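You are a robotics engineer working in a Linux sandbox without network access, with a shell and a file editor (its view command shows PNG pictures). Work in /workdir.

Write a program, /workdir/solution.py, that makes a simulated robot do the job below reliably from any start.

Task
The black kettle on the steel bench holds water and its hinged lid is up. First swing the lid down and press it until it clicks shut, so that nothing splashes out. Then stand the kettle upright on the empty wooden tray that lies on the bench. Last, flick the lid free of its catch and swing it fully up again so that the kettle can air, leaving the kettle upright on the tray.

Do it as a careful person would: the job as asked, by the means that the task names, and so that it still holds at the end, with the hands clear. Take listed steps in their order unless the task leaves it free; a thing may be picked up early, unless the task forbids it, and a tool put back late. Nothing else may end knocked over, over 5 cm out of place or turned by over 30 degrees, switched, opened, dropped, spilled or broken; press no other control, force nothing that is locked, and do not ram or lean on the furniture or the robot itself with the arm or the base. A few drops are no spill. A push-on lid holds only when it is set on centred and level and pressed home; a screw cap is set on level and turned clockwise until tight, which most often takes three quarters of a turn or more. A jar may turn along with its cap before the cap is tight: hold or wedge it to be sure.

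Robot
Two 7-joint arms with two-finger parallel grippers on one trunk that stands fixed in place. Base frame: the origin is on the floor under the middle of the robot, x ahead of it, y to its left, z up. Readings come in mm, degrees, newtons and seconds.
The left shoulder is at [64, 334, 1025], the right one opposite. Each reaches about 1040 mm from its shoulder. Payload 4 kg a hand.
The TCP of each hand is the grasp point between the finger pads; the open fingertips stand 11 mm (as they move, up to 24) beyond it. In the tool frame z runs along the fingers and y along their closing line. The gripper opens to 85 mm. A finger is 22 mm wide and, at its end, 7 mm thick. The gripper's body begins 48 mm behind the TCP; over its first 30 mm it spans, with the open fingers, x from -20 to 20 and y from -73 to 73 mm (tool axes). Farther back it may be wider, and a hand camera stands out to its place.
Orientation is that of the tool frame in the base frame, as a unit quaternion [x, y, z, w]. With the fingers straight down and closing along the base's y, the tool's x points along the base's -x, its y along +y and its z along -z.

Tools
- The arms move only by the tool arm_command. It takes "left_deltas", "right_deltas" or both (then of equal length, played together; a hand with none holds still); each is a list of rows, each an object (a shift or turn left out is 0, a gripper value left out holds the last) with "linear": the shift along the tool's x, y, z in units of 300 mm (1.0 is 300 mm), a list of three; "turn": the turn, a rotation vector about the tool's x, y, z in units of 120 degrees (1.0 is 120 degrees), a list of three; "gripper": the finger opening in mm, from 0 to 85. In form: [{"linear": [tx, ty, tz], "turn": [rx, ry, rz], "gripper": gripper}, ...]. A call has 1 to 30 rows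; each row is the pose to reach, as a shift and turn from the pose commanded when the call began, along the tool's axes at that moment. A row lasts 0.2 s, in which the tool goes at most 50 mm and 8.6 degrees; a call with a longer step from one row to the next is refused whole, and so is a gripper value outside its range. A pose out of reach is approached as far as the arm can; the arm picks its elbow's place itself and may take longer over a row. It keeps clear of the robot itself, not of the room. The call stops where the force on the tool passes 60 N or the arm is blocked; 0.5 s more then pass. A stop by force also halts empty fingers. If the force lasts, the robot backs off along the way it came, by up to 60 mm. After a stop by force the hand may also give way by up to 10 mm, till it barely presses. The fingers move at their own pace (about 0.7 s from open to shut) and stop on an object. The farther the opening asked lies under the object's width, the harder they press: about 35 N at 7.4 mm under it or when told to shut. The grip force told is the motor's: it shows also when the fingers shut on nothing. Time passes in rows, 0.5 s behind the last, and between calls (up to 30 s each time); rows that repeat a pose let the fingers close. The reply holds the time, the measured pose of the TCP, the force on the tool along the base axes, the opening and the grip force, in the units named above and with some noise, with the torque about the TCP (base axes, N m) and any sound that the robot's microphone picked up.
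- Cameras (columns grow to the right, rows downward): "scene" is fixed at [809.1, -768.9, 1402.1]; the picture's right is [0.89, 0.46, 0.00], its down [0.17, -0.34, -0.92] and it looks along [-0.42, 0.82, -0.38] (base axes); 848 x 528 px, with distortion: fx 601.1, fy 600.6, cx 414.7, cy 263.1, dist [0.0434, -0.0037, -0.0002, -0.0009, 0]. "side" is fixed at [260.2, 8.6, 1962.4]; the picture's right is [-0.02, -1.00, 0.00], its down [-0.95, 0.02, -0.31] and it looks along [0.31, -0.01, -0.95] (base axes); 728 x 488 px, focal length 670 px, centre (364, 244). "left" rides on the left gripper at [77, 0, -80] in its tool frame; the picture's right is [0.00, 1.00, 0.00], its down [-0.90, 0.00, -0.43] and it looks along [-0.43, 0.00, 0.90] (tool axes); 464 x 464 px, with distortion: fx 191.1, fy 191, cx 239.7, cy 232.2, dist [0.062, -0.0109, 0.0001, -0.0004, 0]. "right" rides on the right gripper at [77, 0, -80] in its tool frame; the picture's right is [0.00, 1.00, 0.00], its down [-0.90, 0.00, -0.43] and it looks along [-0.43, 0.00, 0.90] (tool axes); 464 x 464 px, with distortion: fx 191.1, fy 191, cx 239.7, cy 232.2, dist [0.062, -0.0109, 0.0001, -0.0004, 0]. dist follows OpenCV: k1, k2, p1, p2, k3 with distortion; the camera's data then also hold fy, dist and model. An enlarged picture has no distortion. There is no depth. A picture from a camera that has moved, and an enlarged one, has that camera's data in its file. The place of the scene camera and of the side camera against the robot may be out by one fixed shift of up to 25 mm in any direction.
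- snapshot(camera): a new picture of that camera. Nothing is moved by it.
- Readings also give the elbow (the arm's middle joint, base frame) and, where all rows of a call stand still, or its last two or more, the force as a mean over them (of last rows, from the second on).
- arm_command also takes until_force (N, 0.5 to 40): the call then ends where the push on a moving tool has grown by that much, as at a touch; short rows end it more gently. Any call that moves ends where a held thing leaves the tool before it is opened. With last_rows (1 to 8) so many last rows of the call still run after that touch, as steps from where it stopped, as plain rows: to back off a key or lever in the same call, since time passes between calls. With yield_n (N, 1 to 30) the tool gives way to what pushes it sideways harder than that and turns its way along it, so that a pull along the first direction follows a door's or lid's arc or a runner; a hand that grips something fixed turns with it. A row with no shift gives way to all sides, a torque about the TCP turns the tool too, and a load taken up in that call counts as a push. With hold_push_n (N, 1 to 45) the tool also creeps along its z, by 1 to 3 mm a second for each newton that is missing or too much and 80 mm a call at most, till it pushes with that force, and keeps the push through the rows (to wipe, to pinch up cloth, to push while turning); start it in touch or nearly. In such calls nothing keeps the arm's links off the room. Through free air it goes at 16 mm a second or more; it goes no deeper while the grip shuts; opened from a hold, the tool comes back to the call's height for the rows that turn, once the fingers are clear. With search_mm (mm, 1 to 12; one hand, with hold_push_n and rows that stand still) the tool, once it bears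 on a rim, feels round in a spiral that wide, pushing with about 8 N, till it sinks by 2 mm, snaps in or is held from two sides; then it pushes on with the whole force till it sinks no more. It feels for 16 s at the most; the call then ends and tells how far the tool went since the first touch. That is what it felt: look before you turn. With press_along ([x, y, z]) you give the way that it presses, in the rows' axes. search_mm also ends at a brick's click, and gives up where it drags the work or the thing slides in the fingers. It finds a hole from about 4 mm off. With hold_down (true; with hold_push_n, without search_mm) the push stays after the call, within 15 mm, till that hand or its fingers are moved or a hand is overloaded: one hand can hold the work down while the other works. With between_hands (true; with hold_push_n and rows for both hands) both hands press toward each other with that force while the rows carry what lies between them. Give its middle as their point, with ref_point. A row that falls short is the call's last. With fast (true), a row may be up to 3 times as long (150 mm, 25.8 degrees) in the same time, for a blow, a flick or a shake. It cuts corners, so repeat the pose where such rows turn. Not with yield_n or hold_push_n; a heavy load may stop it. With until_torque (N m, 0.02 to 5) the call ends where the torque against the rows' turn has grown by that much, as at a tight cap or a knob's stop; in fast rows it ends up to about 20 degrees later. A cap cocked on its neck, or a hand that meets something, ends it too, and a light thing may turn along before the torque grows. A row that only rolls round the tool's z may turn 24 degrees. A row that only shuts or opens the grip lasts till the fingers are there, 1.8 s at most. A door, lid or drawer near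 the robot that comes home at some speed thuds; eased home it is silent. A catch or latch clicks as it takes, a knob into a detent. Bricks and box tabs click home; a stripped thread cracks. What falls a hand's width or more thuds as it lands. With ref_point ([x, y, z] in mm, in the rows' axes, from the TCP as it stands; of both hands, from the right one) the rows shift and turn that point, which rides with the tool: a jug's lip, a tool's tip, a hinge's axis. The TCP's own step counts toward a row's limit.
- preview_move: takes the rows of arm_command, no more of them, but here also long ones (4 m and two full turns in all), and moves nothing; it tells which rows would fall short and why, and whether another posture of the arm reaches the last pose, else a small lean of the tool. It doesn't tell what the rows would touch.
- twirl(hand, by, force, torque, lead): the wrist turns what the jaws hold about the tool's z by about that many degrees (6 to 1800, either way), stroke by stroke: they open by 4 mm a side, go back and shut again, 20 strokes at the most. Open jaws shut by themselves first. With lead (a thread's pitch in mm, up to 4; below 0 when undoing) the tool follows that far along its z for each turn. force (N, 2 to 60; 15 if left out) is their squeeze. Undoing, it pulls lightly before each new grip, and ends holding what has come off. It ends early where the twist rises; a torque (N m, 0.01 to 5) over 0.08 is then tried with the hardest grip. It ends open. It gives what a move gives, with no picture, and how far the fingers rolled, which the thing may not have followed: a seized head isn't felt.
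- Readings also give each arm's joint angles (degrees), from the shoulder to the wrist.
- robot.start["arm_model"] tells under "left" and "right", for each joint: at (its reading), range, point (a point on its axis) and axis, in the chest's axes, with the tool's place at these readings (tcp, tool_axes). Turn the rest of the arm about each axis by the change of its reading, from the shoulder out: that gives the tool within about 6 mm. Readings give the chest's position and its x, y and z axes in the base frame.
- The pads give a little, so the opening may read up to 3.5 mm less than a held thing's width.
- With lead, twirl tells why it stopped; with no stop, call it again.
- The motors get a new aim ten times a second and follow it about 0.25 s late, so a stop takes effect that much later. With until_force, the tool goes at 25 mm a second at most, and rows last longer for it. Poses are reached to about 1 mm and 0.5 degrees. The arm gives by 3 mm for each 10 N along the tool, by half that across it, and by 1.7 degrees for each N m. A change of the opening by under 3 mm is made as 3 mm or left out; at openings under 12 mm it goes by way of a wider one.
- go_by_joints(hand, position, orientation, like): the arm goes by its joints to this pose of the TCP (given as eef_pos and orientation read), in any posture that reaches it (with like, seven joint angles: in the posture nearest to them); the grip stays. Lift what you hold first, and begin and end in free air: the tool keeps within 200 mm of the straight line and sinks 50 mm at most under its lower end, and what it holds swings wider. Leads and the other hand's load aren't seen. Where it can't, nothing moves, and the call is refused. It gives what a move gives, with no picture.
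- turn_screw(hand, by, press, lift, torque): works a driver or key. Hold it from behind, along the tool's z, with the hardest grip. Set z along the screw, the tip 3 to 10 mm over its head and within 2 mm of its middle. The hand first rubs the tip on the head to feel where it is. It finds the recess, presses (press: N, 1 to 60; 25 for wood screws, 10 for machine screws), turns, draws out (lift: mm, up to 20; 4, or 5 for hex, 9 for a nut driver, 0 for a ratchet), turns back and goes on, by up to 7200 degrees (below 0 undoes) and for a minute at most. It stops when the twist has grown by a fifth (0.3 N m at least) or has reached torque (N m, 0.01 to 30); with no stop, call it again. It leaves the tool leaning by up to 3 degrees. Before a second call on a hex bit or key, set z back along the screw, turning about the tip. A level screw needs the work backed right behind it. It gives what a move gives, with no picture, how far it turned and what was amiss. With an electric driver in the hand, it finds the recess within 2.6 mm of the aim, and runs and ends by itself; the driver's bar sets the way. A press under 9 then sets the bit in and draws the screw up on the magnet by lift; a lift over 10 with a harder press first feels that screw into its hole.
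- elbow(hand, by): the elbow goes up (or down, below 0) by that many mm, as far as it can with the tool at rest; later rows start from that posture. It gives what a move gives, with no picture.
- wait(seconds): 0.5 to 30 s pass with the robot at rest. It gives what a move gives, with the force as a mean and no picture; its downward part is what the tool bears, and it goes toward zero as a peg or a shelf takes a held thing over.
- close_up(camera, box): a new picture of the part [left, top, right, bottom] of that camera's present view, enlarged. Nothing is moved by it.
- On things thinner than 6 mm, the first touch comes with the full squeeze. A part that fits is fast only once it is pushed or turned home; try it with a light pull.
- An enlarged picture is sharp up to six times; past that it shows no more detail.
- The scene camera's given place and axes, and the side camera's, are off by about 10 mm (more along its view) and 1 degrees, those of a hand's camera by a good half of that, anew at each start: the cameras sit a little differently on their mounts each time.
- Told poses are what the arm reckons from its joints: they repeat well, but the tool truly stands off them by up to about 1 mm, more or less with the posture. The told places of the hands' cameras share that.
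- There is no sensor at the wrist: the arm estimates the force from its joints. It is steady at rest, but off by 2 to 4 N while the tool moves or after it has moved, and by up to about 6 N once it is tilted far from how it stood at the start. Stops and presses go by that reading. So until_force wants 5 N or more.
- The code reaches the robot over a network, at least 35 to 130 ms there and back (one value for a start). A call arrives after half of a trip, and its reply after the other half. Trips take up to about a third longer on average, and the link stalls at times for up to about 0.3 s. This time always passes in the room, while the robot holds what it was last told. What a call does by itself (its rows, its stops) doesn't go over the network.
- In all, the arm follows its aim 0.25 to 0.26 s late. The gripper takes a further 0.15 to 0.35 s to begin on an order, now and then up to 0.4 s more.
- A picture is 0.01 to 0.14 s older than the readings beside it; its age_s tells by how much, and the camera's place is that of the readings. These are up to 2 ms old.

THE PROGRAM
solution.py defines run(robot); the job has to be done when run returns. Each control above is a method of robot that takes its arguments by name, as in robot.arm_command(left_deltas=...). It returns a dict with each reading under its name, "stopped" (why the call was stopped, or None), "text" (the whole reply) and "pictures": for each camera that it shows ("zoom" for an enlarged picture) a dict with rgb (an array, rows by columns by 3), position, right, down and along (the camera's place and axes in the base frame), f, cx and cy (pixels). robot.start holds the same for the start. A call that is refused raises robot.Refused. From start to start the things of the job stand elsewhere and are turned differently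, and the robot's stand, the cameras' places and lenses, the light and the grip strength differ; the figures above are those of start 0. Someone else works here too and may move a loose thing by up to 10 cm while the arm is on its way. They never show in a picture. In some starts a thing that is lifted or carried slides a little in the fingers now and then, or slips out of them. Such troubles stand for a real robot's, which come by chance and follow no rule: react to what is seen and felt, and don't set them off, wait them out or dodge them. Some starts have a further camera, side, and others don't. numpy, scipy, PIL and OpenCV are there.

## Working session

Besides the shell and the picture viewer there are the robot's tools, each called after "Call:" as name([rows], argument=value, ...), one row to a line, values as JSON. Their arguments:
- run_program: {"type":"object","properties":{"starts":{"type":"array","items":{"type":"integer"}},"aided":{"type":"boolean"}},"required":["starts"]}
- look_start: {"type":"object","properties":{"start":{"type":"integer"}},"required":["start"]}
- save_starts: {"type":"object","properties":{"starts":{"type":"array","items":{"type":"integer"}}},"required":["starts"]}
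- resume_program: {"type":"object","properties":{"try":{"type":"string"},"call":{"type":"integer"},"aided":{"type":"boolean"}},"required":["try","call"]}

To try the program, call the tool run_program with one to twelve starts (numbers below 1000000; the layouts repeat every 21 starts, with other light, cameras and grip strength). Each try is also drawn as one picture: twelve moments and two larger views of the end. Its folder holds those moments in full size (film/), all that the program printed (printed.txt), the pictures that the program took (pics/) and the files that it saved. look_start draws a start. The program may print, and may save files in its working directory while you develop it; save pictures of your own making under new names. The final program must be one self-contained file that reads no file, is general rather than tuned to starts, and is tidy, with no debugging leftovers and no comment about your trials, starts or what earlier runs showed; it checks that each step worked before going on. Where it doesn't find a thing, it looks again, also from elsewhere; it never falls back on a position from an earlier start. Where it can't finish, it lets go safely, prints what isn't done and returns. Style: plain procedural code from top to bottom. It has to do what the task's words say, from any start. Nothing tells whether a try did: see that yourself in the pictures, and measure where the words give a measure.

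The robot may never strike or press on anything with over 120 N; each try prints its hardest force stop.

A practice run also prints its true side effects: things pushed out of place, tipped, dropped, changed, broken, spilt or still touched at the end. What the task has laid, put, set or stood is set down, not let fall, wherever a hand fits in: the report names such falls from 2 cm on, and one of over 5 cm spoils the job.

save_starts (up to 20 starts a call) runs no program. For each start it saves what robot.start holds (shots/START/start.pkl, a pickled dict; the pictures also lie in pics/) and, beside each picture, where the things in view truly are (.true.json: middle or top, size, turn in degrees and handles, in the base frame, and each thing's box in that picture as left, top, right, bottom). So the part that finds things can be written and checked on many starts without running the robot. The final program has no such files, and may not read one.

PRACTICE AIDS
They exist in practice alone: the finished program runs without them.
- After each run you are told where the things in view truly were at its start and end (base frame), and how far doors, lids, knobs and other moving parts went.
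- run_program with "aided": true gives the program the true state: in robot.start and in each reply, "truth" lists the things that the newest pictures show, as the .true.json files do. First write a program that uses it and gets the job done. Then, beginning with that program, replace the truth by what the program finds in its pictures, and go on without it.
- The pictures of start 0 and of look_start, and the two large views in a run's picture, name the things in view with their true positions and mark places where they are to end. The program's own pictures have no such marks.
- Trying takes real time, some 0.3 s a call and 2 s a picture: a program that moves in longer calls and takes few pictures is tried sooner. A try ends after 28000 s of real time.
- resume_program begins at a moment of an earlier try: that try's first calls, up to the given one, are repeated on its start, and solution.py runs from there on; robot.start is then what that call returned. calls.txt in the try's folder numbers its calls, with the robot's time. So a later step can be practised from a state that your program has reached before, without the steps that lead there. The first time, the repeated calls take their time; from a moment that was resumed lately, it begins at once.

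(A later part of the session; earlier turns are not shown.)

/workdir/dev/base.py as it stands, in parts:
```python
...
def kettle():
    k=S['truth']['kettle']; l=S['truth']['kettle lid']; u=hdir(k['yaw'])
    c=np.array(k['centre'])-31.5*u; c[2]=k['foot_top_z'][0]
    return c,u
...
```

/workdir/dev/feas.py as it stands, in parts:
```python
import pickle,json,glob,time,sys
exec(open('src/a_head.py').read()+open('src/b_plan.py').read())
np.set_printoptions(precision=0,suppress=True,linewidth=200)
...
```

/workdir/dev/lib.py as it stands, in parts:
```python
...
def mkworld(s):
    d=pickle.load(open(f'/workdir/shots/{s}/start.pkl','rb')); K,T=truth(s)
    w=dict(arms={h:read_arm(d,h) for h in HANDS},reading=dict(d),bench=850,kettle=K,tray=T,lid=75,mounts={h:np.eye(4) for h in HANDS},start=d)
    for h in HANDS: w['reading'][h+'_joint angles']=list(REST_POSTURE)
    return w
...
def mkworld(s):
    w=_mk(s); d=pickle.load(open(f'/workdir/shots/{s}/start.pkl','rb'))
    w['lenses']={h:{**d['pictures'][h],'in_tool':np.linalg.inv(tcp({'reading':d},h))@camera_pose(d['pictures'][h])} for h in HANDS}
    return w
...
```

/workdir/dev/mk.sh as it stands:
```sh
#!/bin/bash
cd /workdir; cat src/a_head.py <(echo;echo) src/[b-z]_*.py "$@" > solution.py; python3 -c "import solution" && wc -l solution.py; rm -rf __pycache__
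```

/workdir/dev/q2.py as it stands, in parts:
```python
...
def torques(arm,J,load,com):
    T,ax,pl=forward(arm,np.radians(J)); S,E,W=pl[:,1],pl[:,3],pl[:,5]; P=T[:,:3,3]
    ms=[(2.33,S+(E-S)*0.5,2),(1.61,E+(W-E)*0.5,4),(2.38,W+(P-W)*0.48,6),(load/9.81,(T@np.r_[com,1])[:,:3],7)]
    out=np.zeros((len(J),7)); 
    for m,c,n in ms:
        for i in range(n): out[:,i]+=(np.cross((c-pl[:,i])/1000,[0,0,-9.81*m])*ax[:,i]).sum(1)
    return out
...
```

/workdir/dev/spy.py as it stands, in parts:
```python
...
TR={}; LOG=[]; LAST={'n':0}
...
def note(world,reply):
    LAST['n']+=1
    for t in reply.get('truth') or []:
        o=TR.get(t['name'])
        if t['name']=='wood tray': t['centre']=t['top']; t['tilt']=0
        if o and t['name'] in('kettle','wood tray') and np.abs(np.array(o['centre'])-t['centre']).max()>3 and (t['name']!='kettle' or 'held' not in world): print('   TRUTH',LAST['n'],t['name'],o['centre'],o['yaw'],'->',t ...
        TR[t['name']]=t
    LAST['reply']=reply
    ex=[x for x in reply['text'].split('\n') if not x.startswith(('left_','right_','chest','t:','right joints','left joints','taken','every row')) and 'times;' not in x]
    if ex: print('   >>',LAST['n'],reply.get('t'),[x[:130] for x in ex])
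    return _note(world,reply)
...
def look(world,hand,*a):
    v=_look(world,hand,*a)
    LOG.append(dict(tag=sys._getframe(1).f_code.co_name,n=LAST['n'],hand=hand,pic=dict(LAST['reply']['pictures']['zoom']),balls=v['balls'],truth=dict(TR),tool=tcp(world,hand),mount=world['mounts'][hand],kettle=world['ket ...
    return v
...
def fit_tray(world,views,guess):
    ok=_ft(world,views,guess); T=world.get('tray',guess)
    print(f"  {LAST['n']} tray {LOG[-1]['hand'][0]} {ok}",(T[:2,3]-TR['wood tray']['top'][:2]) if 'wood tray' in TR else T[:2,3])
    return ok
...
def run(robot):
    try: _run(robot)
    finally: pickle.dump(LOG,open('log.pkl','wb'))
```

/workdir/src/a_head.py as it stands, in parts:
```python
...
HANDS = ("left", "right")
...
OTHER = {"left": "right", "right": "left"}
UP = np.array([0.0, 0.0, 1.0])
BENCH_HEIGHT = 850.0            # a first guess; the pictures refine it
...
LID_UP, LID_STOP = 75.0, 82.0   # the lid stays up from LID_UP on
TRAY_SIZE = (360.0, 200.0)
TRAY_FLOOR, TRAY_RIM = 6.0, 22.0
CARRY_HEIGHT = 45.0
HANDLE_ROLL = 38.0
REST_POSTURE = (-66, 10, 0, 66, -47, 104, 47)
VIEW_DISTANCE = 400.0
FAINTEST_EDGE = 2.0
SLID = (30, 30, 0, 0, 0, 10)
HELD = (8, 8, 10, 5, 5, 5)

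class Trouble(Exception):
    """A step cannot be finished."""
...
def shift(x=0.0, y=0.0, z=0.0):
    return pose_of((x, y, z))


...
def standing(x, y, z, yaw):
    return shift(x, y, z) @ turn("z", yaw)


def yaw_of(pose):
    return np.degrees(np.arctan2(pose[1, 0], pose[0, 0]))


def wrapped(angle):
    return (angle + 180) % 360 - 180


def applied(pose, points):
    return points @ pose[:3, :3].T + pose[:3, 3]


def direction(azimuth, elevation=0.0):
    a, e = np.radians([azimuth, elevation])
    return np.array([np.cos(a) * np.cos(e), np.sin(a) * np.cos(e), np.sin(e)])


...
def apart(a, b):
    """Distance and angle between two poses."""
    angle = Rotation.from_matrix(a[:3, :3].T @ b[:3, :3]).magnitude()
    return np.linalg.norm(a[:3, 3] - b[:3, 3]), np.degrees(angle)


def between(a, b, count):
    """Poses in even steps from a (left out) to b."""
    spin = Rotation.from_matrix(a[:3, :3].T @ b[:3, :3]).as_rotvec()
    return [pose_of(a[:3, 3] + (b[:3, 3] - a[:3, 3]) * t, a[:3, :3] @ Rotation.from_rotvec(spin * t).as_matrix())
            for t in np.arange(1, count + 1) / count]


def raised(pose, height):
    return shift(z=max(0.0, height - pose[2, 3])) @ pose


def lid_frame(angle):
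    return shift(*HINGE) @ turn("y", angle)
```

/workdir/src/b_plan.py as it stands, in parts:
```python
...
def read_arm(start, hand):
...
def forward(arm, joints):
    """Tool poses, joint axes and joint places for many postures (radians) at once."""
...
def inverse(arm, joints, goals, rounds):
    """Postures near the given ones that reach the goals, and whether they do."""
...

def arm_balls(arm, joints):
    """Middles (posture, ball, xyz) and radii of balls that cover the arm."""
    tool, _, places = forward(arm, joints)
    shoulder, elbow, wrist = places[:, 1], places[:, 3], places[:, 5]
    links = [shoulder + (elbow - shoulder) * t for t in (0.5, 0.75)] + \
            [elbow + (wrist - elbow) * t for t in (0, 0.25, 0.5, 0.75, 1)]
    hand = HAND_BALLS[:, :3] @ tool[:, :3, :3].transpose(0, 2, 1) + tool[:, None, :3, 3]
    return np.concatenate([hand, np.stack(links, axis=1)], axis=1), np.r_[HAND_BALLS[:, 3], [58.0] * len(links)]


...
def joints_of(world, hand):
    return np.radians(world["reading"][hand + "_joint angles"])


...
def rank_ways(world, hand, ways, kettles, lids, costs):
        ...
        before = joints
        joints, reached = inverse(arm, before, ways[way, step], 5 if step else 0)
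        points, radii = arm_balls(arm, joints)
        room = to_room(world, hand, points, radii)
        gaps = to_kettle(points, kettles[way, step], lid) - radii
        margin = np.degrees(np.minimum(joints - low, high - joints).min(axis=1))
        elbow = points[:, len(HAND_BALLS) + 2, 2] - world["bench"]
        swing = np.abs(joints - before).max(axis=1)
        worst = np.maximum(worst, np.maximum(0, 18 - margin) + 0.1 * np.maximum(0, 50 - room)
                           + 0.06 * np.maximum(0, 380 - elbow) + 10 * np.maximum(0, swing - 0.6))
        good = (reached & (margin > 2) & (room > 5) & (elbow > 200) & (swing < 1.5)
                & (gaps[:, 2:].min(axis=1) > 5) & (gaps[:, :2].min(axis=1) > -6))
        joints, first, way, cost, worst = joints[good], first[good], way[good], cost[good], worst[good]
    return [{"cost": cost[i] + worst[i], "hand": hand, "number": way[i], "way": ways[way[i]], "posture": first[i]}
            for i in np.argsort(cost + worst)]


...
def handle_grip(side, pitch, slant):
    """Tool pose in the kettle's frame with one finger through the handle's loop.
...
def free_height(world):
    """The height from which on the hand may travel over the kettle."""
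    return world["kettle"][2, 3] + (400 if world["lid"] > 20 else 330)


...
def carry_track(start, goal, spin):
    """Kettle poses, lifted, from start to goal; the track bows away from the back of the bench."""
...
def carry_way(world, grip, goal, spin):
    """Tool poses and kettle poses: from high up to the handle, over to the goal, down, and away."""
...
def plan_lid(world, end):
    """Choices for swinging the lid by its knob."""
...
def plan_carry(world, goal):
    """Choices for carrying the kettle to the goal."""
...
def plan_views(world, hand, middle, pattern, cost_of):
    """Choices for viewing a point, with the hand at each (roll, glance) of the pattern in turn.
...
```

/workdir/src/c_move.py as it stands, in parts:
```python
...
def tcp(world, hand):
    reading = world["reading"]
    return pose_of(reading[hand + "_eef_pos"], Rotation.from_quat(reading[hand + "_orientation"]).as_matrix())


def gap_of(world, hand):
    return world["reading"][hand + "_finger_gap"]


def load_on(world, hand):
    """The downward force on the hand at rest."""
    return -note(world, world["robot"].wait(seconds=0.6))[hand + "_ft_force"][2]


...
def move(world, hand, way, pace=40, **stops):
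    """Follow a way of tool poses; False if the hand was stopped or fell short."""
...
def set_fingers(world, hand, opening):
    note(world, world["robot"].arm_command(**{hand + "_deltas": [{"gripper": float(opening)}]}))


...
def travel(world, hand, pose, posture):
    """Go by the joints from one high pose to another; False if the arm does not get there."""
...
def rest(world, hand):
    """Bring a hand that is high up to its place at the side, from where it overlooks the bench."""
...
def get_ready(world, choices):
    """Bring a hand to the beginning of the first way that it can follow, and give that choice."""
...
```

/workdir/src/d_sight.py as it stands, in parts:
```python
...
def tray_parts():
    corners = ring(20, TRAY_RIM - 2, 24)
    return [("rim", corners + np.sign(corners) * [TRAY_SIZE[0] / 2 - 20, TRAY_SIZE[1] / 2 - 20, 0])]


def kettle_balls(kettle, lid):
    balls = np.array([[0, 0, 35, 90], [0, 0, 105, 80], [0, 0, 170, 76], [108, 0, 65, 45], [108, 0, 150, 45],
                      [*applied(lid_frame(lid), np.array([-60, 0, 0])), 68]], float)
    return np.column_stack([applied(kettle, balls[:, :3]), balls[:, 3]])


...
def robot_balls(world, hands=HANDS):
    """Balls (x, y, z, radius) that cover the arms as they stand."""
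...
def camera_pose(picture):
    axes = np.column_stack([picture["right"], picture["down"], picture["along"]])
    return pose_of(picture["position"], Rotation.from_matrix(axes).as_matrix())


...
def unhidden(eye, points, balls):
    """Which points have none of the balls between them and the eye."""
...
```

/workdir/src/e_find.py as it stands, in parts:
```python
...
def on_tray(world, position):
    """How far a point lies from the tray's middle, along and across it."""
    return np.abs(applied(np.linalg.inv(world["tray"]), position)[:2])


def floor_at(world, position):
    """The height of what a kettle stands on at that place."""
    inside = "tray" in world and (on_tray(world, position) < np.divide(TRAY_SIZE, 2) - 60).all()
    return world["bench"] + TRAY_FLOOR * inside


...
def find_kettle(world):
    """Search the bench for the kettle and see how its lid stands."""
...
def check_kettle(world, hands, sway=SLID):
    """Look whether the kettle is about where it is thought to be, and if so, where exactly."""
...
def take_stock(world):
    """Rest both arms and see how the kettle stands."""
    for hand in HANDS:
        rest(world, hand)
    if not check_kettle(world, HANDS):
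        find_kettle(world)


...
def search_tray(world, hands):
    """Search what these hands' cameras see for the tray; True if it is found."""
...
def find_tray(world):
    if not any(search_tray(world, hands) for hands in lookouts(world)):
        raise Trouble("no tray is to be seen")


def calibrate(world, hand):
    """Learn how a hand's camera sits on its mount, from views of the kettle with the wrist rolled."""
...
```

Call:
resume_program(try="012_start8", call=78, aided=true)

```text
start 8: the program ran to its end; ended at 173 s after 26 calls; force stops 0; side effects: kettle is still touched; picture: runs/015_start8/film.png
truly, at the start (base frame, mm): kettle lid middle [560.0, -162.0, 1105.0], turned to 74.9 degrees (shut 0.0, open 82.0); kettle middle [545.0, -160.0, 948.0], turned -9.0 degrees; wood tray top [487.0, 271.0, 856.0], turned -106.0 degrees; kettle switch middle [553.0, -259.0, 872.0], turned to 0.0 degrees (shut 0.0, open 14.0)
truly, at the end (base frame, mm): kettle lid middle [765.0, -203.0, 1062.0], turned to -0.0 degrees (shut 0.0, open 82.0); kettle middle [718.0, -193.0, 969.0], turned -147.0 degrees; wood tray top [487.0, 271.0, 856.0], turned -106.0 degrees; kettle switch middle [632.0, -110.0, 931.0], turned to -0.0 degrees (shut 0.0, open 14.0); measuring cup middle [876.0, -25.0, 882.0], turned 10.0 degrees; middle bench drawer middle [511.0, -35.0, 724.0], slid to 0.0 (shut 0.0, open 340.0); right box clip middle [984.0, -74.0, 922.0], turned to 197.0 degrees (shut 0.0, open 198.0); china spoon middle [914.0, 6.0, 859.0], turned 176.0 degrees; measuring cup middle [886.0, 64.0, 876.0], turned -157.0 degrees; clip box lid middle [650.0, -650.0, 856.0], turned 0.0 degrees
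truly, parts that move: kettle lid turns from 0 (shut) to 82 (open) degrees: 74.9 at the start, -0 to 74.9 on the way, -0 at the end; kettle switch turns from 0 (shut) to 14 (open) degrees: 0 at the start, 0 to 0 on the way, -0 at the end; middle bench drawer slides from 0 (shut) to 340 (open) mm: 0 at the start, 0 to 0 on the way, 0 at the end; right box clip turns from 0 (shut) to 198 (open) degrees: 197 at the start, 197 to 197 on the way, 197 at the end
.4 48.4 [-26.0, 36.0, -15.7, 117.5, -113.6, 69.1, 121.1] [-0.  23.   7.4  9.2  3.4 -7.8  1.9] None False
P [644.7, -208.8, 1089.4] [-0.9  0.3 -0.9] 0.4 48.9 [-22.7, 32.6, -16.6, 125.6, -131.3, 67.0, 131.2] [-0.  22.6  6.5 10.2  2.1 -8.1  1.9] None False
P [643.7, -216.6, 1009.3] [ -1.9  -7.5 -51. ] 10.0 48.9 [-20.8, 37.0, -14.2, 126.7, -132.2, 61.5, 134.8] [-0.  23.4  6.7  8.7  1.4 -8.   1.8] stopped in row 4 (right hand): the arm was blocked; the commanded pose is now the measured one False
P [643.3, -218.3, 1038.0] [-0.4 -1.7 -1.3] 0.3 49.1 [-21.8, 32.2, -15.3, 125.9, -130.7, 57.8, 130.1] [-0.  22.7  6.1 10.2  2.1 -7.9  1.8] None False
P [637.8, -229.7, 1006.8] [ -7.9  -5.1 -32.5] 6.5 49.7 [-13.1, 29.7, -12.4, 131.5, -151.0, 53.1, 137.4] [-0.  23.2  4.5 10.9  1.1 -7.8  1.8] stopped in row 6 (right hand): the arm was blocked; the commanded pose is now the measured one False
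P [639.2, -228.1, 984.1] [1.4 1.6 7.3] 2.0 49.1 [-12.5, 35.2, -11.4, 132.5, -151.7, 60.5, 140.3] [-0.  24.   5.2  9.3  0.5 -7.8  1.8] None False
P [637.9, -229.0, 1007.1] [0.1 0.7 0.3] 0.3 49.7 [-13.3, 29.8, -12.6, 131.4, -150.8, 53.3, 137.1] [-0.  23.2  4.6 10.9  1.1 -7.8  1.8] None False
P [636.0, -237.0, 997.4] [-3.8  0.7 -9.4] 1.8 51.2 [-2.9, 28.7, -10.5, 134.4, -174.1, 53.6, 144.0] [-0.  24.2  3.1 11.7  0.2 -7.6  1.8] None False
P [641.3, -235.8, 985.1] [1.5 1.9 8.3] 2.6 47.6 [-2.9, 34.7, -10.1, 135.5, -173.1, 64.5, 144.6] [-0.  25.1  3.7 10.1 -0.2 -7.8  1.8] None False
P [641.0, -236.3, 1011.8] [1.2 1.4 5. ] 0.9 48.1 [-1.1, 28.3, -8.0, 134.2, -173.0, 55.9, 143.0] [-0.  24.5  2.8 11.9  0.4 -7.8  1.8] None False
P [642.8, -244.1, 1013.0] [1.  1.6 6.2] 1.0 45.5 [53.3, 36.8, 54.1, 135.2, -173.8, 53.2, 108.2] [-0.  22.1 -7.7 11.5  4.1 -6.8  1.8] None False
P [642.9, -243.9, 987.3] [ 1.1  1.8 10.5] 1.7 41.1 [53.0, 44.2, 54.5, 136.3, -175.6, 60.0, 104.6] [-0.  23.  -8.9  9.5  4.6 -6.5  1.8] None False
P [642.3, -244.1, 1013.1] [0.5 1.6 6.3] 0.8 41.1 [57.3, 39.8, 60.6, 135.2, -170.3, 53.3, 103.2] [-0.  21.4 -9.  11.2  4.6 -6.4  1.8] None False
P [644.8, -250.8, 1014.1] [1.  2.9 7.3] 0.8 40.3 [71.4, 51.5, 75.3, 131.5, -173.7, 39.1, 86.4] [ -0.   19.5 -14.   10.1   5.2  -4.9   1.8] None False
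P [645.3, -252.1, 988.3] [ 1.5  1.6 11.5] 1.6 35.9 [70.8, 60.5, 76.7, 132.7, -172.6, 43.9, 76.9] [ -0.   20.3 -15.4   7.6   6.   -3.8   1.8] None False
P [645.0, -251.3, 1013.4] [1.2 2.4 6.6] 0.6 38.0 [73.7, 59.2, 84.1, 131.4, -161.3, 40.5, 69.4] [ -0.   19.3 -15.8   8.9   6.   -2.8   1.8] None False
```

```bash
cd /workdir; cut -c1-220 runs/015_start8/printed.txt | head -14
```

```text
P [637.5, -177.1, 1090.2] [-0.1  0.  -0.1] 0.1 48.4 [-24.9, 49.6, -15.3, 83.9, -77.7, 85.6, 93.6] [-0.  27.4  9.1  8.1  6.3 -5.5  1.9] None False
P [639.6, -184.6, 1090.4] [0.  0.5 0.1] 0.4 48.4 [-26.9, 44.4, -15.6, 96.3, -86.7, 78.0, 101.6] [-0.  25.5  8.8  8.3  5.6 -6.3  1.9] None False
P [639.4, -185.4, 1060.0] [-0.2 -0.3 -0.3] 0.4 48.4 [-26.9, 47.7, -15.3, 97.0, -86.7, 77.9, 105.5] [-0.  25.9  9.3  7.4  5.2 -6.7  1.9] None False
P [639.2, -185.0, 1090.1] [-0.4  0.1 -0.2] 0.3 48.4 [-27.1, 44.4, -15.7, 96.4, -86.6, 78.0, 101.7] [-0.  25.5  8.8  8.3  5.6 -6.3  1.9] None False
P [640.7, -193.1, 1090.0] [-0.9  0.  -0.3] 0.5 48.4 [-27.8, 39.7, -16.0, 107.4, -98.0, 72.0, 110.5] [-0.  23.9  8.2  8.7  4.7 -7.1  1.9] None False
P [640.9, -193.3, 1060.3] [-0.7 -0.2  0. ] 0.2 48.4 [-27.5, 43.5, -15.6, 108.3, -98.9, 72.7, 115.4] [-0.  24.4  8.8  7.6  4.1 -7.4  1.9] None False
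P [641.2, -193.2, 1089.8] [-0.4 -0.1 -0.5] 0.2 48.4 [-27.8, 39.9, -16.0, 107.5, -98.4, 72.2, 110.9] [-0.  24.   8.3  8.6  4.6 -7.1  1.9] None False
P [642.8, -201.4, 1089.5] [-0.8 -0.3 -0.8] 0.0 48.4 [-26.4, 35.9, -16.0, 117.6, -113.4, 68.7, 121.3] [-0.  22.9  7.4  9.2  3.4 -7.8  1.9] None False
P [642.9, -201.3, 1060.0] [-0.7 -0.2 -0.3] 0.4 48.4 [-25.7, 40.2, -15.3, 118.4, -114.5, 70.7, 126.0] [-0.  23.5  8.1  7.9  2.7 -8.   1.9] None False
P [643.2, -201.3, 1089.7] [-0.4 -0.2 -0.6] 0.4 48.4 [-26.0, 36.0, -15.7, 117.5, -113.6, 69.1, 121.1] [-0.  23.   7.4  9.2  3.4 -7.8  1.9] None False
P [644.7, -208.8, 1089.4] [-0.9  0.3 -0.9] 0.4 48.9 [-22.7, 32.6, -16.6, 125.6, -131.3, 67.0, 131.2] [-0.  22.6  6.5 10.2  2.1 -8.1  1.9] None False
P [643.7, -216.6, 1009.3] [ -1.9  -7.5 -51. ] 10.0 48.9 [-20.8, 37.0, -14.2, 126.7, -132.2, 61.5, 134.8] [-0.  23.4  6.7  8.7  1.4 -8.   1.8] stopped in row 4 (right hand): the arm was blocked; the commanded pose is now 
P [643.3, -218.3, 1038.0] [-0.4 -1.7 -1.3] 0.3 49.1 [-21.8, 32.2, -15.3, 125.9, -130.7, 57.8, 130.1] [-0.  22.7  6.1 10.2  2.1 -7.9  1.8] None False
P [637.8, -229.7, 1006.8] [ -7.9  -5.1 -32.5] 6.5 49.7 [-13.1, 29.7, -12.4, 131.5, -151.0, 53.1, 137.4] [-0.  23.2  4.5 10.9  1.1 -7.8  1.8] stopped in row 6 (right hand): the arm was blocked; the commanded pose is now t
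```

```bash
cd /workdir; cat > dev/q4.py <<'E'
exec(open('/workdir/dev/q2.py').read().split("w=mkworld(8)")[0])
import re
w=mkworld(8); arm=w['arms']['right']
com=applied(np.linalg.inv(handle_grip(1,0,0)),np.array([5,0,80.]))
for f,idx in (('014_start8',[0,1,4,7,9]),('014_start8',[13,16,19,22,23]),('015_start8',[0,1,4,7,10])):
    J=[json.loads(re.findall(r'\[[^\[\]]*,[^\[\]]*,[^\[\]]*,[^\[\]]*\]',l)[0]) for l in open(f'/workdir/runs/{f}/printed.txt') if l.startswith('P')]
    J=np.array(J)[idx]; T=forward(arm,np.radians(J))[0]; q=np.radians(J[:1])
    for j,t in zip(J,T):
        for p in between(forward(arm,q)[0][0],t,2): q,ok=inverse(arm,q,p[None],5)
        print(j,np.degrees(q[0])-j,torques(arm,j[None],15.5,com)[0]-torques(arm,np.degrees(q),15.5,com)[0])
    print()
E
python3 dev/q4.py
```

```text
[-24.9  49.6 -15.4  84.  -77.7  85.5  93.6] [-0.8  0.2 -1.4 -0.   0.7 -0.8 -0.2] [ 0.   0.1 -0.2  0.  -0.  -0.   0. ]
[ -2.7  49.5 -23.1  86.7 -94.   61.6 100.4] [-0.9  0.4 -1.7 -0.   0.8 -1.   0.1] [ 0.   0.2 -0.3  0.1  0.   0.  -0. ]
[  4.8  51.6 -24.5  82.3 -98.2  55.  100.9] [-1.   0.4 -1.9 -0.   0.9 -1.1  0.2] [ 0.   0.2 -0.4  0.1  0.1  0.  -0. ]
[  12.3   54.8  -25.4   75.4 -101.2   49.1  100.4] [-1.   0.5 -2.  -0.   1.  -1.2  0.3] [ 0.   0.2 -0.4  0.1  0.1  0.  -0. ]
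[  17.5   57.4  -25.5   69.3 -101.8   45.    98.6] [-0.9  0.4 -2.1 -0.1  1.2 -1.2  0.3] [ 0.   0.2 -0.5  0.2  0.1  0.  -0. ]

[-23.6  69.  -76.   86.1 -50.8  25.6  85.8] [ 0. -0.  0.  0. -0.  0.  0.] [ 0. -0.  0. -0. -0.  0. -0.]
[-14.4  70.9 -77.5  81.7 -51.8  19.2  87.3] [ 0.  -0.2  0.3  0.  -0.6  0.2  0.4] [ 0.  -0.   0.  -0.1 -0.   0.1 -0. ]
[ -4.6  72.4 -77.5  74.8 -51.6  15.2  87.2] [ 0.1 -0.3  0.6  0.  -1.5  0.4  1. ] [ 0.  -0.   0.1 -0.1 -0.   0.1 -0. ]
[  5.9  72.8 -74.7  65.  -50.9  14.4  84.5] [ 0.1 -0.5  0.9  0.  -2.2  0.5  1.5] [ 0.  -0.   0.1 -0.3 -0.   0.2 -0. ]
[  9.6  72.9 -73.2  61.1 -50.5  14.7  83.2] [ 0.1 -0.5  1.1  0.  -2.4  0.5  1.6] [ 0.  -0.   0.1 -0.3 -0.   0.2 -0. ]

[-24.9  49.6 -15.3  83.9 -77.7  85.6  93.6] [-0.8  0.2 -1.4 -0.   0.7 -0.8 -0.2] [ 0.   0.1 -0.2  0.  -0.  -0.   0. ]
[-26.9  44.4 -15.6  96.3 -86.7  78.  101.6] [-1.6  0.4 -2.7 -0.1  1.1 -1.6 -0.1] [ 0.   0.3 -0.5  0.  -0.  -0.  -0. ]
[-27.8  39.7 -16.  107.4 -98.   72.  110.5] [-2.4  0.6 -3.6 -0.1  1.  -2.2  0.3] [ 0.   0.5 -0.6  0.   0.   0.  -0. ]
[ -26.4   35.9  -16.   117.6 -113.4   68.7  121.3] [-3.3  0.8 -4.8 -0.1  0.5 -2.6  1.2] [ 0.   0.7 -0.8  0.   0.1  0.1 -0. ]
[ -22.7   32.6  -16.6  125.6 -131.3   67.   131.2] [-2.9  0.6 -3.9 -0.1 -0.2 -1.7  1.6] [ 0.   0.5 -0.6  0.   0.2  0.  -0. ]
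```

```bash
cd /workdir; python3 - <<'E'
import re
p='src/a_head.py'; s=open(p).read()
s=s.replace("""HANDLE_ROLL = 38.0
""","""HANDLE_ROLL = 38.0
WEIGHTS = (22.9, 15.8, 27.0, 15.5)                      # N: upper arm, forearm, hand, kettle
JOINT_STRENGTH = (38.5, 38.5, 38.5, 38.5, 8.8, 8.8, 8.8)  # N m, from the shoulder to the wrist
""")
open(p,'w').write(s)
p='src/b_plan.py'; s=open(p).read()
s=s.replace('''def arm_balls(arm, joints):''','''def strain(arm, joints, kettles):
    """For each posture, the largest share of its strength that a joint needs to bear the arm and the kettle."""
    tool, axes, places = forward(arm, joints)
    ends = np.concatenate([places[:, 1:6:2], tool[:, None, :3, 3]], axis=1)
    middles = np.concatenate([(ends[:, :-1] + ends[:, 1:]) / 2, kettles[:, None, :3, 3]], axis=1)
    borne = np.multiply(WEIGHTS, np.arange(7)[:, None] < [2, 4, 6, 7])
    levers = ((middles[:, None] - places[:, :, None]) * borne[..., None]).sum(axis=2) / 1000
    return (np.abs((np.cross(levers, UP) * axes).sum(axis=2)) / JOINT_STRENGTH).max(axis=1)


def arm_balls(arm, joints):''')
s=s.replace('''        worst = np.maximum(worst, np.maximum(0, 18 - margin) + 0.1 * np.maximum(0, 50 - room)
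                           + 0.06 * np.maximum(0, 380 - elbow) + 10 * np.maximum(0, swing - 0.6))
        good = (reached & (margin > 2) & (room > 5) & (elbow > 200) & (swing < 1.5)
''','''        lifted = kettles[way, step, 2, 3] > kettles[way, 0, 2, 3] + TRAY_RIM
        effort = lifted * strain(arm, joints, kettles[way, step])
        worst = np.maximum(worst, np.maximum(0, 18 - margin) + 0.1 * np.maximum(0, 50 - room)
                           + 0.06 * np.maximum(0, 380 - elbow) + 10 * np.maximum(0, swing - 0.6)
                           + 120 * np.maximum(0, effort - 0.86))
        good = (reached & (margin > 2) & (room > 5) & (elbow > 200) & (swing < 1.5) & (effort < 0.94)
''')
open(p,'w').write(s)
E
cat > dev/q5.py <<'E'
exec(open('/workdir/dev/lib.py').read())
def desc(w,c,goal):
    arm=w['arms'][c['hand']]; q=c['posture'][None]; way,ks=carry_way(w,c['grip'],goal,c['spin']); out=[]
    for p,k in zip(way,ks):
        q,_=inverse(arm,q,p[None],5); out.append(strain(arm,q,k[None])[0])
    z=c['grip'][:3,2]
    return f"{c['hand'][0]} cost {c['cost']:.1f} spin {c['spin']} pitch {-np.degrees(np.arcsin(z[2])):.0f} az {np.degrees(np.arctan2(z[1],z[0])):.0f} strain {max(out[4:12]):.2f}"
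if __name__=='__main__':
  w=mkworld(8); arm=w['arms']['right']; G=np.linalg.inv(handle_grip(1,0,0))
  J=np.radians([[17.5, 57.4, -25.5, 69.3, -101.8, 45.0, 98.6],[13.6, 73.2, -70.7, 56.4, -50.1, 15.6, 80.7],[-26.0, 36.0, -15.7, 117.5, -113.6, 69.1, 121.1],[-22.7, 32.6, -16.6, 125.6, -131.3, 67.0, 131.2]])
  print(100*strain(arm,J,forward(arm,J)[0]@G))
  for s in map(int,sys.argv[1:]):
    w=mkworld(s); w['lid']=0; goal=w['tray'][:3,3]+6*UP; t=time.time()
    ch=plan_carry(w,goal); t=time.time()-t
    print(s,len(ch),f'{t:.1f}s',[desc(w,[c for c in ch if c['hand']==h][0],goal) for h in HANDS if any(c['hand']==h for c in ch)],flush=True)
E
(python3 dev/q5.py 0 1 2 3 4 5 6 7 8 9 10 > /tmp/a.txt &) ; python3 dev/q5.py 11 12 13 14 15 16 17 18 19 20 > /tmp/b.txt; sleep 5; cat /tmp/a.txt /tmp/b.txt
```

```text
[101.1 102.6  95.6 100.2]
0 87 0.9s ['l cost 20.1 spin 0 pitch 12 az -90 strain 0.91', 'r cost 19.5 spin 100 pitch 24 az -90 strain 0.81']
1 37 0.7s ['l cost 27.2 spin 0 pitch 12 az -102 strain 0.92', 'r cost 23.9 spin 80 pitch 24 az -90 strain 0.91']
2 326 1.2s ['l cost 13.0 spin 0 pitch 24 az 90 strain 0.82', 'r cost 11.2 spin 20 pitch -0 az -90 strain 0.83']
3 208 0.9s ['l cost 13.2 spin 60 pitch 12 az 90 strain 0.84', 'r cost 21.4 spin 40 pitch 24 az 90 strain 0.66']
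4 57 0.5s ['l cost 33.7 spin 20 pitch 24 az 78 strain 0.92', 'r cost 28.2 spin 0 pitch 12 az 78 strain 0.93']
5 15 0.4s ['r cost 35.7 spin 40 pitch 24 az 78 strain 0.88']
6 31 0.6s ['r cost 16.9 spin 0 pitch 12 az 90 strain 0.83']
7 21 0.7s ['r cost 23.5 spin 60 pitch 12 az 90 strain 0.93']
8 127 0.8s ['l cost 15.3 spin 0 pitch -0 az -78 strain 0.89', 'r cost 10.2 spin 0 pitch 12 az 90 strain 0.88']
9 0 0.4s []
10 82 0.5s ['r cost 16.6 spin 0 pitch 24 az 90 strain 0.82']
[101.1 102.6  95.6 100.2]
11 165 0.7s ['r cost 6.8 spin 20 pitch -0 az 90 strain 0.88']
12 0 0.3s []
13 8 0.5s ['r cost 26.7 spin 20 pitch -0 az 102 strain 0.92']
14 84 0.9s ['l cost 27.3 spin 0 pitch 12 az -102 strain 0.90', 'r cost 17.9 spin 80 pitch 24 az -90 strain 0.79']
15 221 1.1s ['l cost 13.6 spin 0 pitch 24 az 90 strain 0.79', 'r cost 14.4 spin 0 pitch 24 az -90 strain 0.87']
16 47 0.5s ['r cost 18.1 spin 20 pitch -0 az 90 strain 0.92']
17 91 0.6s ['r cost 14.9 spin 20 pitch -0 az -90 strain 0.88']
18 107 0.7s ['r cost 17.7 spin 20 pitch 24 az 90 strain 0.86']
19 48 0.7s ['r cost 16.4 spin 80 pitch 12 az -90 strain 0.87']
20 139 0.8s ['l cost 14.2 spin 40 pitch 24 az 90 strain 0.80']
```

```bash
cd /workdir; cat > src/f_job.py <<'E'


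# ---------------------------------------------------------------- reaching

def reach_for(world, choice, grip, opening):
    """Bring the open fingers to a grip (kettle frame), looking again on the way; False if things have changed."""
    hand, planned, lid = choice["hand"], world["kettle"], world["lid"]

    def unchanged(hands, slack, sway=SLID):
        seen = check_kettle(world, hands, sway)
        return seen and world["lid"] == lid and apart(world["kettle"] @ grip, planned @ grip)[0] < slack

    set_fingers(world, hand, opening)
    for pose in choice["way"][1:3]:
        if not (unchanged([OTHER[hand]], 20) or unchanged([hand], 20)) or not move(world, hand, [pose]):
            return False
    for distance, slack, sway in ((40, 20, SLID), (0, 12, STILL)):
        if not unchanged([hand], slack, sway):
            return False
        planned = world["kettle"]
        if not move(world, hand, [planned @ grip @ shift(z=-distance)], pace=15):
            return False
    return True


def back_off(world, hand, distance=70):
    """Draw a hand that holds nothing back along its fingers and raise it."""
    if tcp(world, hand)[2, 3] < world["bench"] + 395:
        back = tcp(world, hand) @ shift(z=-distance)
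        move(world, hand, [back], pace=20)
        move(world, hand, [raised(back, free_height(world))])


# ---------------------------------------------------------------- the lid

def swing_lid(world, end):
    """Take the lid by its knob and swing it to that angle; shut, it is pressed home. True if that was done."""
    choice = get_ready(world, plan_lid(world, end))
    if not choice:
        return False
    hand, grip = choice["hand"], choice["grip"]
    print("DEV lid", hand, round(choice["cost"], 1), grip[:3, 2])
    done = reach_for(world, choice, lid_frame(world["lid"]) @ grip, 50)
    if done:
        set_fingers(world, hand, 20)
        print("DEV knob gap", gap_of(world, hand), world["reading"][hand + "_grip_force"])
        done = 21 < gap_of(world, hand) < 28
    if done:
        hold = np.linalg.inv(world["kettle"] @ lid_frame(world["lid"])) @ tcp(world, hand)
        angles = np.linspace(world["lid"], end, 21)[1:]
        done = move(world, hand, [world["kettle"] @ lid_frame(angle) @ hold for angle in angles])
        world["lid"] = LID_STOP if end else 0
    if done and end == 0:
        move(world, hand, [shift(z=-12) @ tcp(world, hand)], pace=3, until_force=11)
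    set_fingers(world, hand, 50)
    back_off(world, hand)
    return done


def shut_lid(world):
    for _ in range(5):
        clicks = world["clicks"]
        pressed = swing_lid(world, 0)
        take_stock(world)
        print("DEV shut", pressed, world["clicks"] - clicks, world["lid"])
        if world["lid"] == 0 and (pressed or world["clicks"] > clicks):
            return
    raise Trouble("the lid would not shut")


def open_lid(world):
    for _ in range(5):
        swing_lid(world, LID_STOP + 1)
        take_stock(world)
        if world["lid"] == LID_STOP:
            return
    raise Trouble("the lid would not open fully")


# ---------------------------------------------------------------- the carry

def tray_middle(world):
    return world["tray"][:3, 3] + TRAY_FLOOR * UP


def stopover(world):
    """The free place on the bench that both hands reach most easily."""
    nearest = min(world["kettle"][0, 3], world["tray"][0, 3], 575)
    places = np.array([(nearest + x, y, world["bench"]) for x in (0, 40, 80) for y in range(-340, 341, 20)])
    clear = [np.linalg.norm(np.maximum(0, on_tray(world, place) - np.divide(TRAY_SIZE, 2))) > 140 for place in places]
    reach = np.max([np.linalg.norm(places - arm["points"][1], axis=1) for arm in world["arms"].values()], axis=0)
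    return places[np.where(clear, reach, np.inf).argmin()]


def looking_ahead(world, goal, plan_next):
    """The choices for carrying the kettle to the goal, rated together with the step that follows there."""
    choices = plan_carry(world, goal)
    later = {}
    for spin in list(dict.fromkeys(choice["spin"] for choice in choices))[:8]:
        following = plan_next({**world, "kettle": standing(*goal, yaw_of(world["kettle"]) + spin)})
        if following:
            later[spin] = following[0]["cost"]
            if later[spin] < 12:
                break
    rated = [{**choice, "goal": goal, "cost": choice["cost"] + later[choice["spin"]]}
             for choice in choices if choice["spin"] in later]
    return sorted(rated, key=lambda choice: choice["cost"])


def ready_to_carry(world):
    """Bring a hand over the handle: to carry the kettle to the tray or, if no arm can, to a stopover."""
    choice = get_ready(world, looking_ahead(world, tray_middle(world), lambda there: plan_lid(there, LID_STOP)))
    return choice or get_ready(world, looking_ahead(world, stopover(world),
                                                    lambda there: plan_carry(there, tray_middle(world))))


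def carry_to(world, hand, poses, pace=18):
    """Move the kettle that a hand holds through these poses."""
    done = move(world, hand, [pose @ np.linalg.inv(world["held"]) for pose in poses], pace)
    world["kettle"] = tcp(world, hand) @ world["held"]
    return done


def hangs_well(world, hand, empty):
    """Whether the hand still bears the kettle, about upright; a picture tells how it hangs in the fingers."""
    load = load_on(world, hand) - empty
    world["kettle"] = tcp(world, hand) @ world["held"]
    seen = check_kettle(world, [hand], HELD)
    print("DEV load", round(load, 1), "gap", gap_of(world, hand), seen, np.array(apart(world["held"], np.linalg.inv(tcp(world, hand)) @ world["kettle"])),
          "z", round(world["kettle"][2, 3] - 850), "strain", 100 * strain(world["arms"][hand], joints_of(world, hand)[None], world["kettle"][None]))
    world["held"] = np.linalg.inv(tcp(world, hand)) @ world["kettle"]
    return load > 7 and tilt_of(world["kettle"]) < 10


def watch_tray(world, hand):
    """Look with the free hand where the tray lies now; True if it is found."""
    middle = world["tray"][:3, 3]
    if fit_tray(world, [look(world, hand, middle, 300)], world["tray"]):
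        return True
    corners = tray_parts()[0][1][::6]
    rim = applied(world["tray"], np.linspace(corners, np.roll(corners, 1, axis=0), 8).reshape(-1, 3))
    balls = np.vstack([robot_balls(world, [OTHER[hand]]), kettle_balls(world["kettle"], 0)])

    def hidden(azimuth, elevation):
        return 30 * np.mean(~unhidden(middle + VIEW_DISTANCE * direction(azimuth, elevation), rim, balls))

    for choice in plan_views(world, hand, middle + 100 * UP, [(0, 0)], hidden)[:3]:
        if travel(world, hand, choice["way"][0], choice["posture"]):
            break
    return fit_tray(world, [look(world, hand, middle, 300)], world["tray"]) or search_tray(world, [hand])


def set_down(world, hand, place, empty):
    """Lower the kettle onto a place till the hand bears it no more, and open the fingers."""
    carry_to(world, hand, [raised(place, world["kettle"][2, 3])])
    carry_to(world, hand, [shift(z=-2) @ place], pace=5)
    for _ in range(8):
        load = load_on(world, hand) - empty
        print("DEV down", round(load, 1))
        if load < 4:
            break
        move(world, hand, [shift(z=-2.5) @ tcp(world, hand)])
    set_fingers(world, hand, 70)
    world["kettle"] = place
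    del world["held"]


def carry(world, choice):
    """Carry the kettle by its handle to the choice's goal; where that goes wrong, it is set down on the way."""
    hand, goal = choice["hand"], choice["goal"]
    print("DEV carry", hand, choice["spin"], round(choice["cost"], 1), choice["grip"][:3, 2], goal)
    if reach_for(world, choice, choice["grip"], 70):
        empty = load_on(world, hand)
        set_fingers(world, hand, 0)
        print("DEV handle gap", gap_of(world, hand), world["reading"][hand + "_grip_force"])
        world["held"] = np.linalg.inv(tcp(world, hand)) @ world["kettle"]
        place = world["kettle"]
        track = carry_track(place, goal, choice["spin"])
        going = 36 < gap_of(world, hand) < 58
        for part, pace in ((track[:1], 8), (track[1:4], 18), (track[4:], 18)):
            going = going and carry_to(world, hand, part, pace) & hangs_well(world, hand, empty)
        if going and goal[2] > world["bench"]:
            going = watch_tray(world, OTHER[hand]) and hangs_well(world, hand, empty)
            goal = tray_middle(world)
        if not going:
            print("DEV ABORT")
            goal = [*world["kettle"][:2, 3], floor_at(world, world["kettle"][:3, 3])]
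        set_down(world, hand, standing(*goal, yaw_of(world["kettle"])), empty)
    back_off(world, hand, 65)


def stands_on_tray(world):
    return (on_tray(world, world["kettle"][:3, 3]) < [70, 16]).all()


def put_on_tray(world):
    find_tray(world)
    for _ in range(6):
        choice = ready_to_carry(world)
        if choice:
            carry(world, choice)
        take_stock(world)
        find_tray(world)
        if stands_on_tray(world):
            return
    raise Trouble("the kettle could not be brought onto the tray")


# ---------------------------------------------------------------- the job

def run(robot):
    start = robot.start
    world = {"robot": robot, "reading": start, "clicks": 0, "bench": BENCH_HEIGHT, "lid": LID_UP,
             "kettle": shift(600, 0, BENCH_HEIGHT),
             "arms": {hand: read_arm(start, hand) for hand in HANDS}, "mounts": {hand: np.eye(4) for hand in HANDS}}
    world["lenses"] = {hand: {**start["pictures"][hand], "in_tool": np.linalg.inv(tcp(world, hand))
                              @ camera_pose(start["pictures"][hand])} for hand in HANDS}
    try:
        for hand in HANDS:
            move(world, hand, [raised(tcp(world, hand), world["bench"] + 385)])
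        find_kettle(world)
        for hand in HANDS:
            rest(world, OTHER[hand])
            calibrate(world, hand)
        shut_lid(world)
        put_on_tray(world)
        open_lid(world)
        print("Done.")
    except Trouble as trouble:
        print("Not done:", trouble)
E
python3 - <<'E'
p='/workdir/src/a_head.py'; s=open(p).read()
s=s.replace("HELD = (8","STILL = (10, 10, 0, 0, 0, 0.5)\nHELD = (8")
s=s.replace('''def wrapped(angle):''','''def tilt_of(pose):
    return np.degrees(np.arccos(min(1.0, pose[2, 2])))


def wrapped(angle):''')
open(p,'w').write(s)
p='/workdir/dev/spy.py'; s=open(p).read()
s=s.replace("'taken','every row'))","'taken','every row','stops so far'))")
s=s.replace("""    finally: pickle""","""    finally:
        print('END',{k:(v.get('centre'),v.get('now'),v.get('tilt')) for k,v in TR.items() if k in('kettle','kettle lid','wood tray')})
        pickle""")
open(p,'w').write(s)
E
dev/mk.sh dev/spy.py
```

```text
1193 solution.py
```

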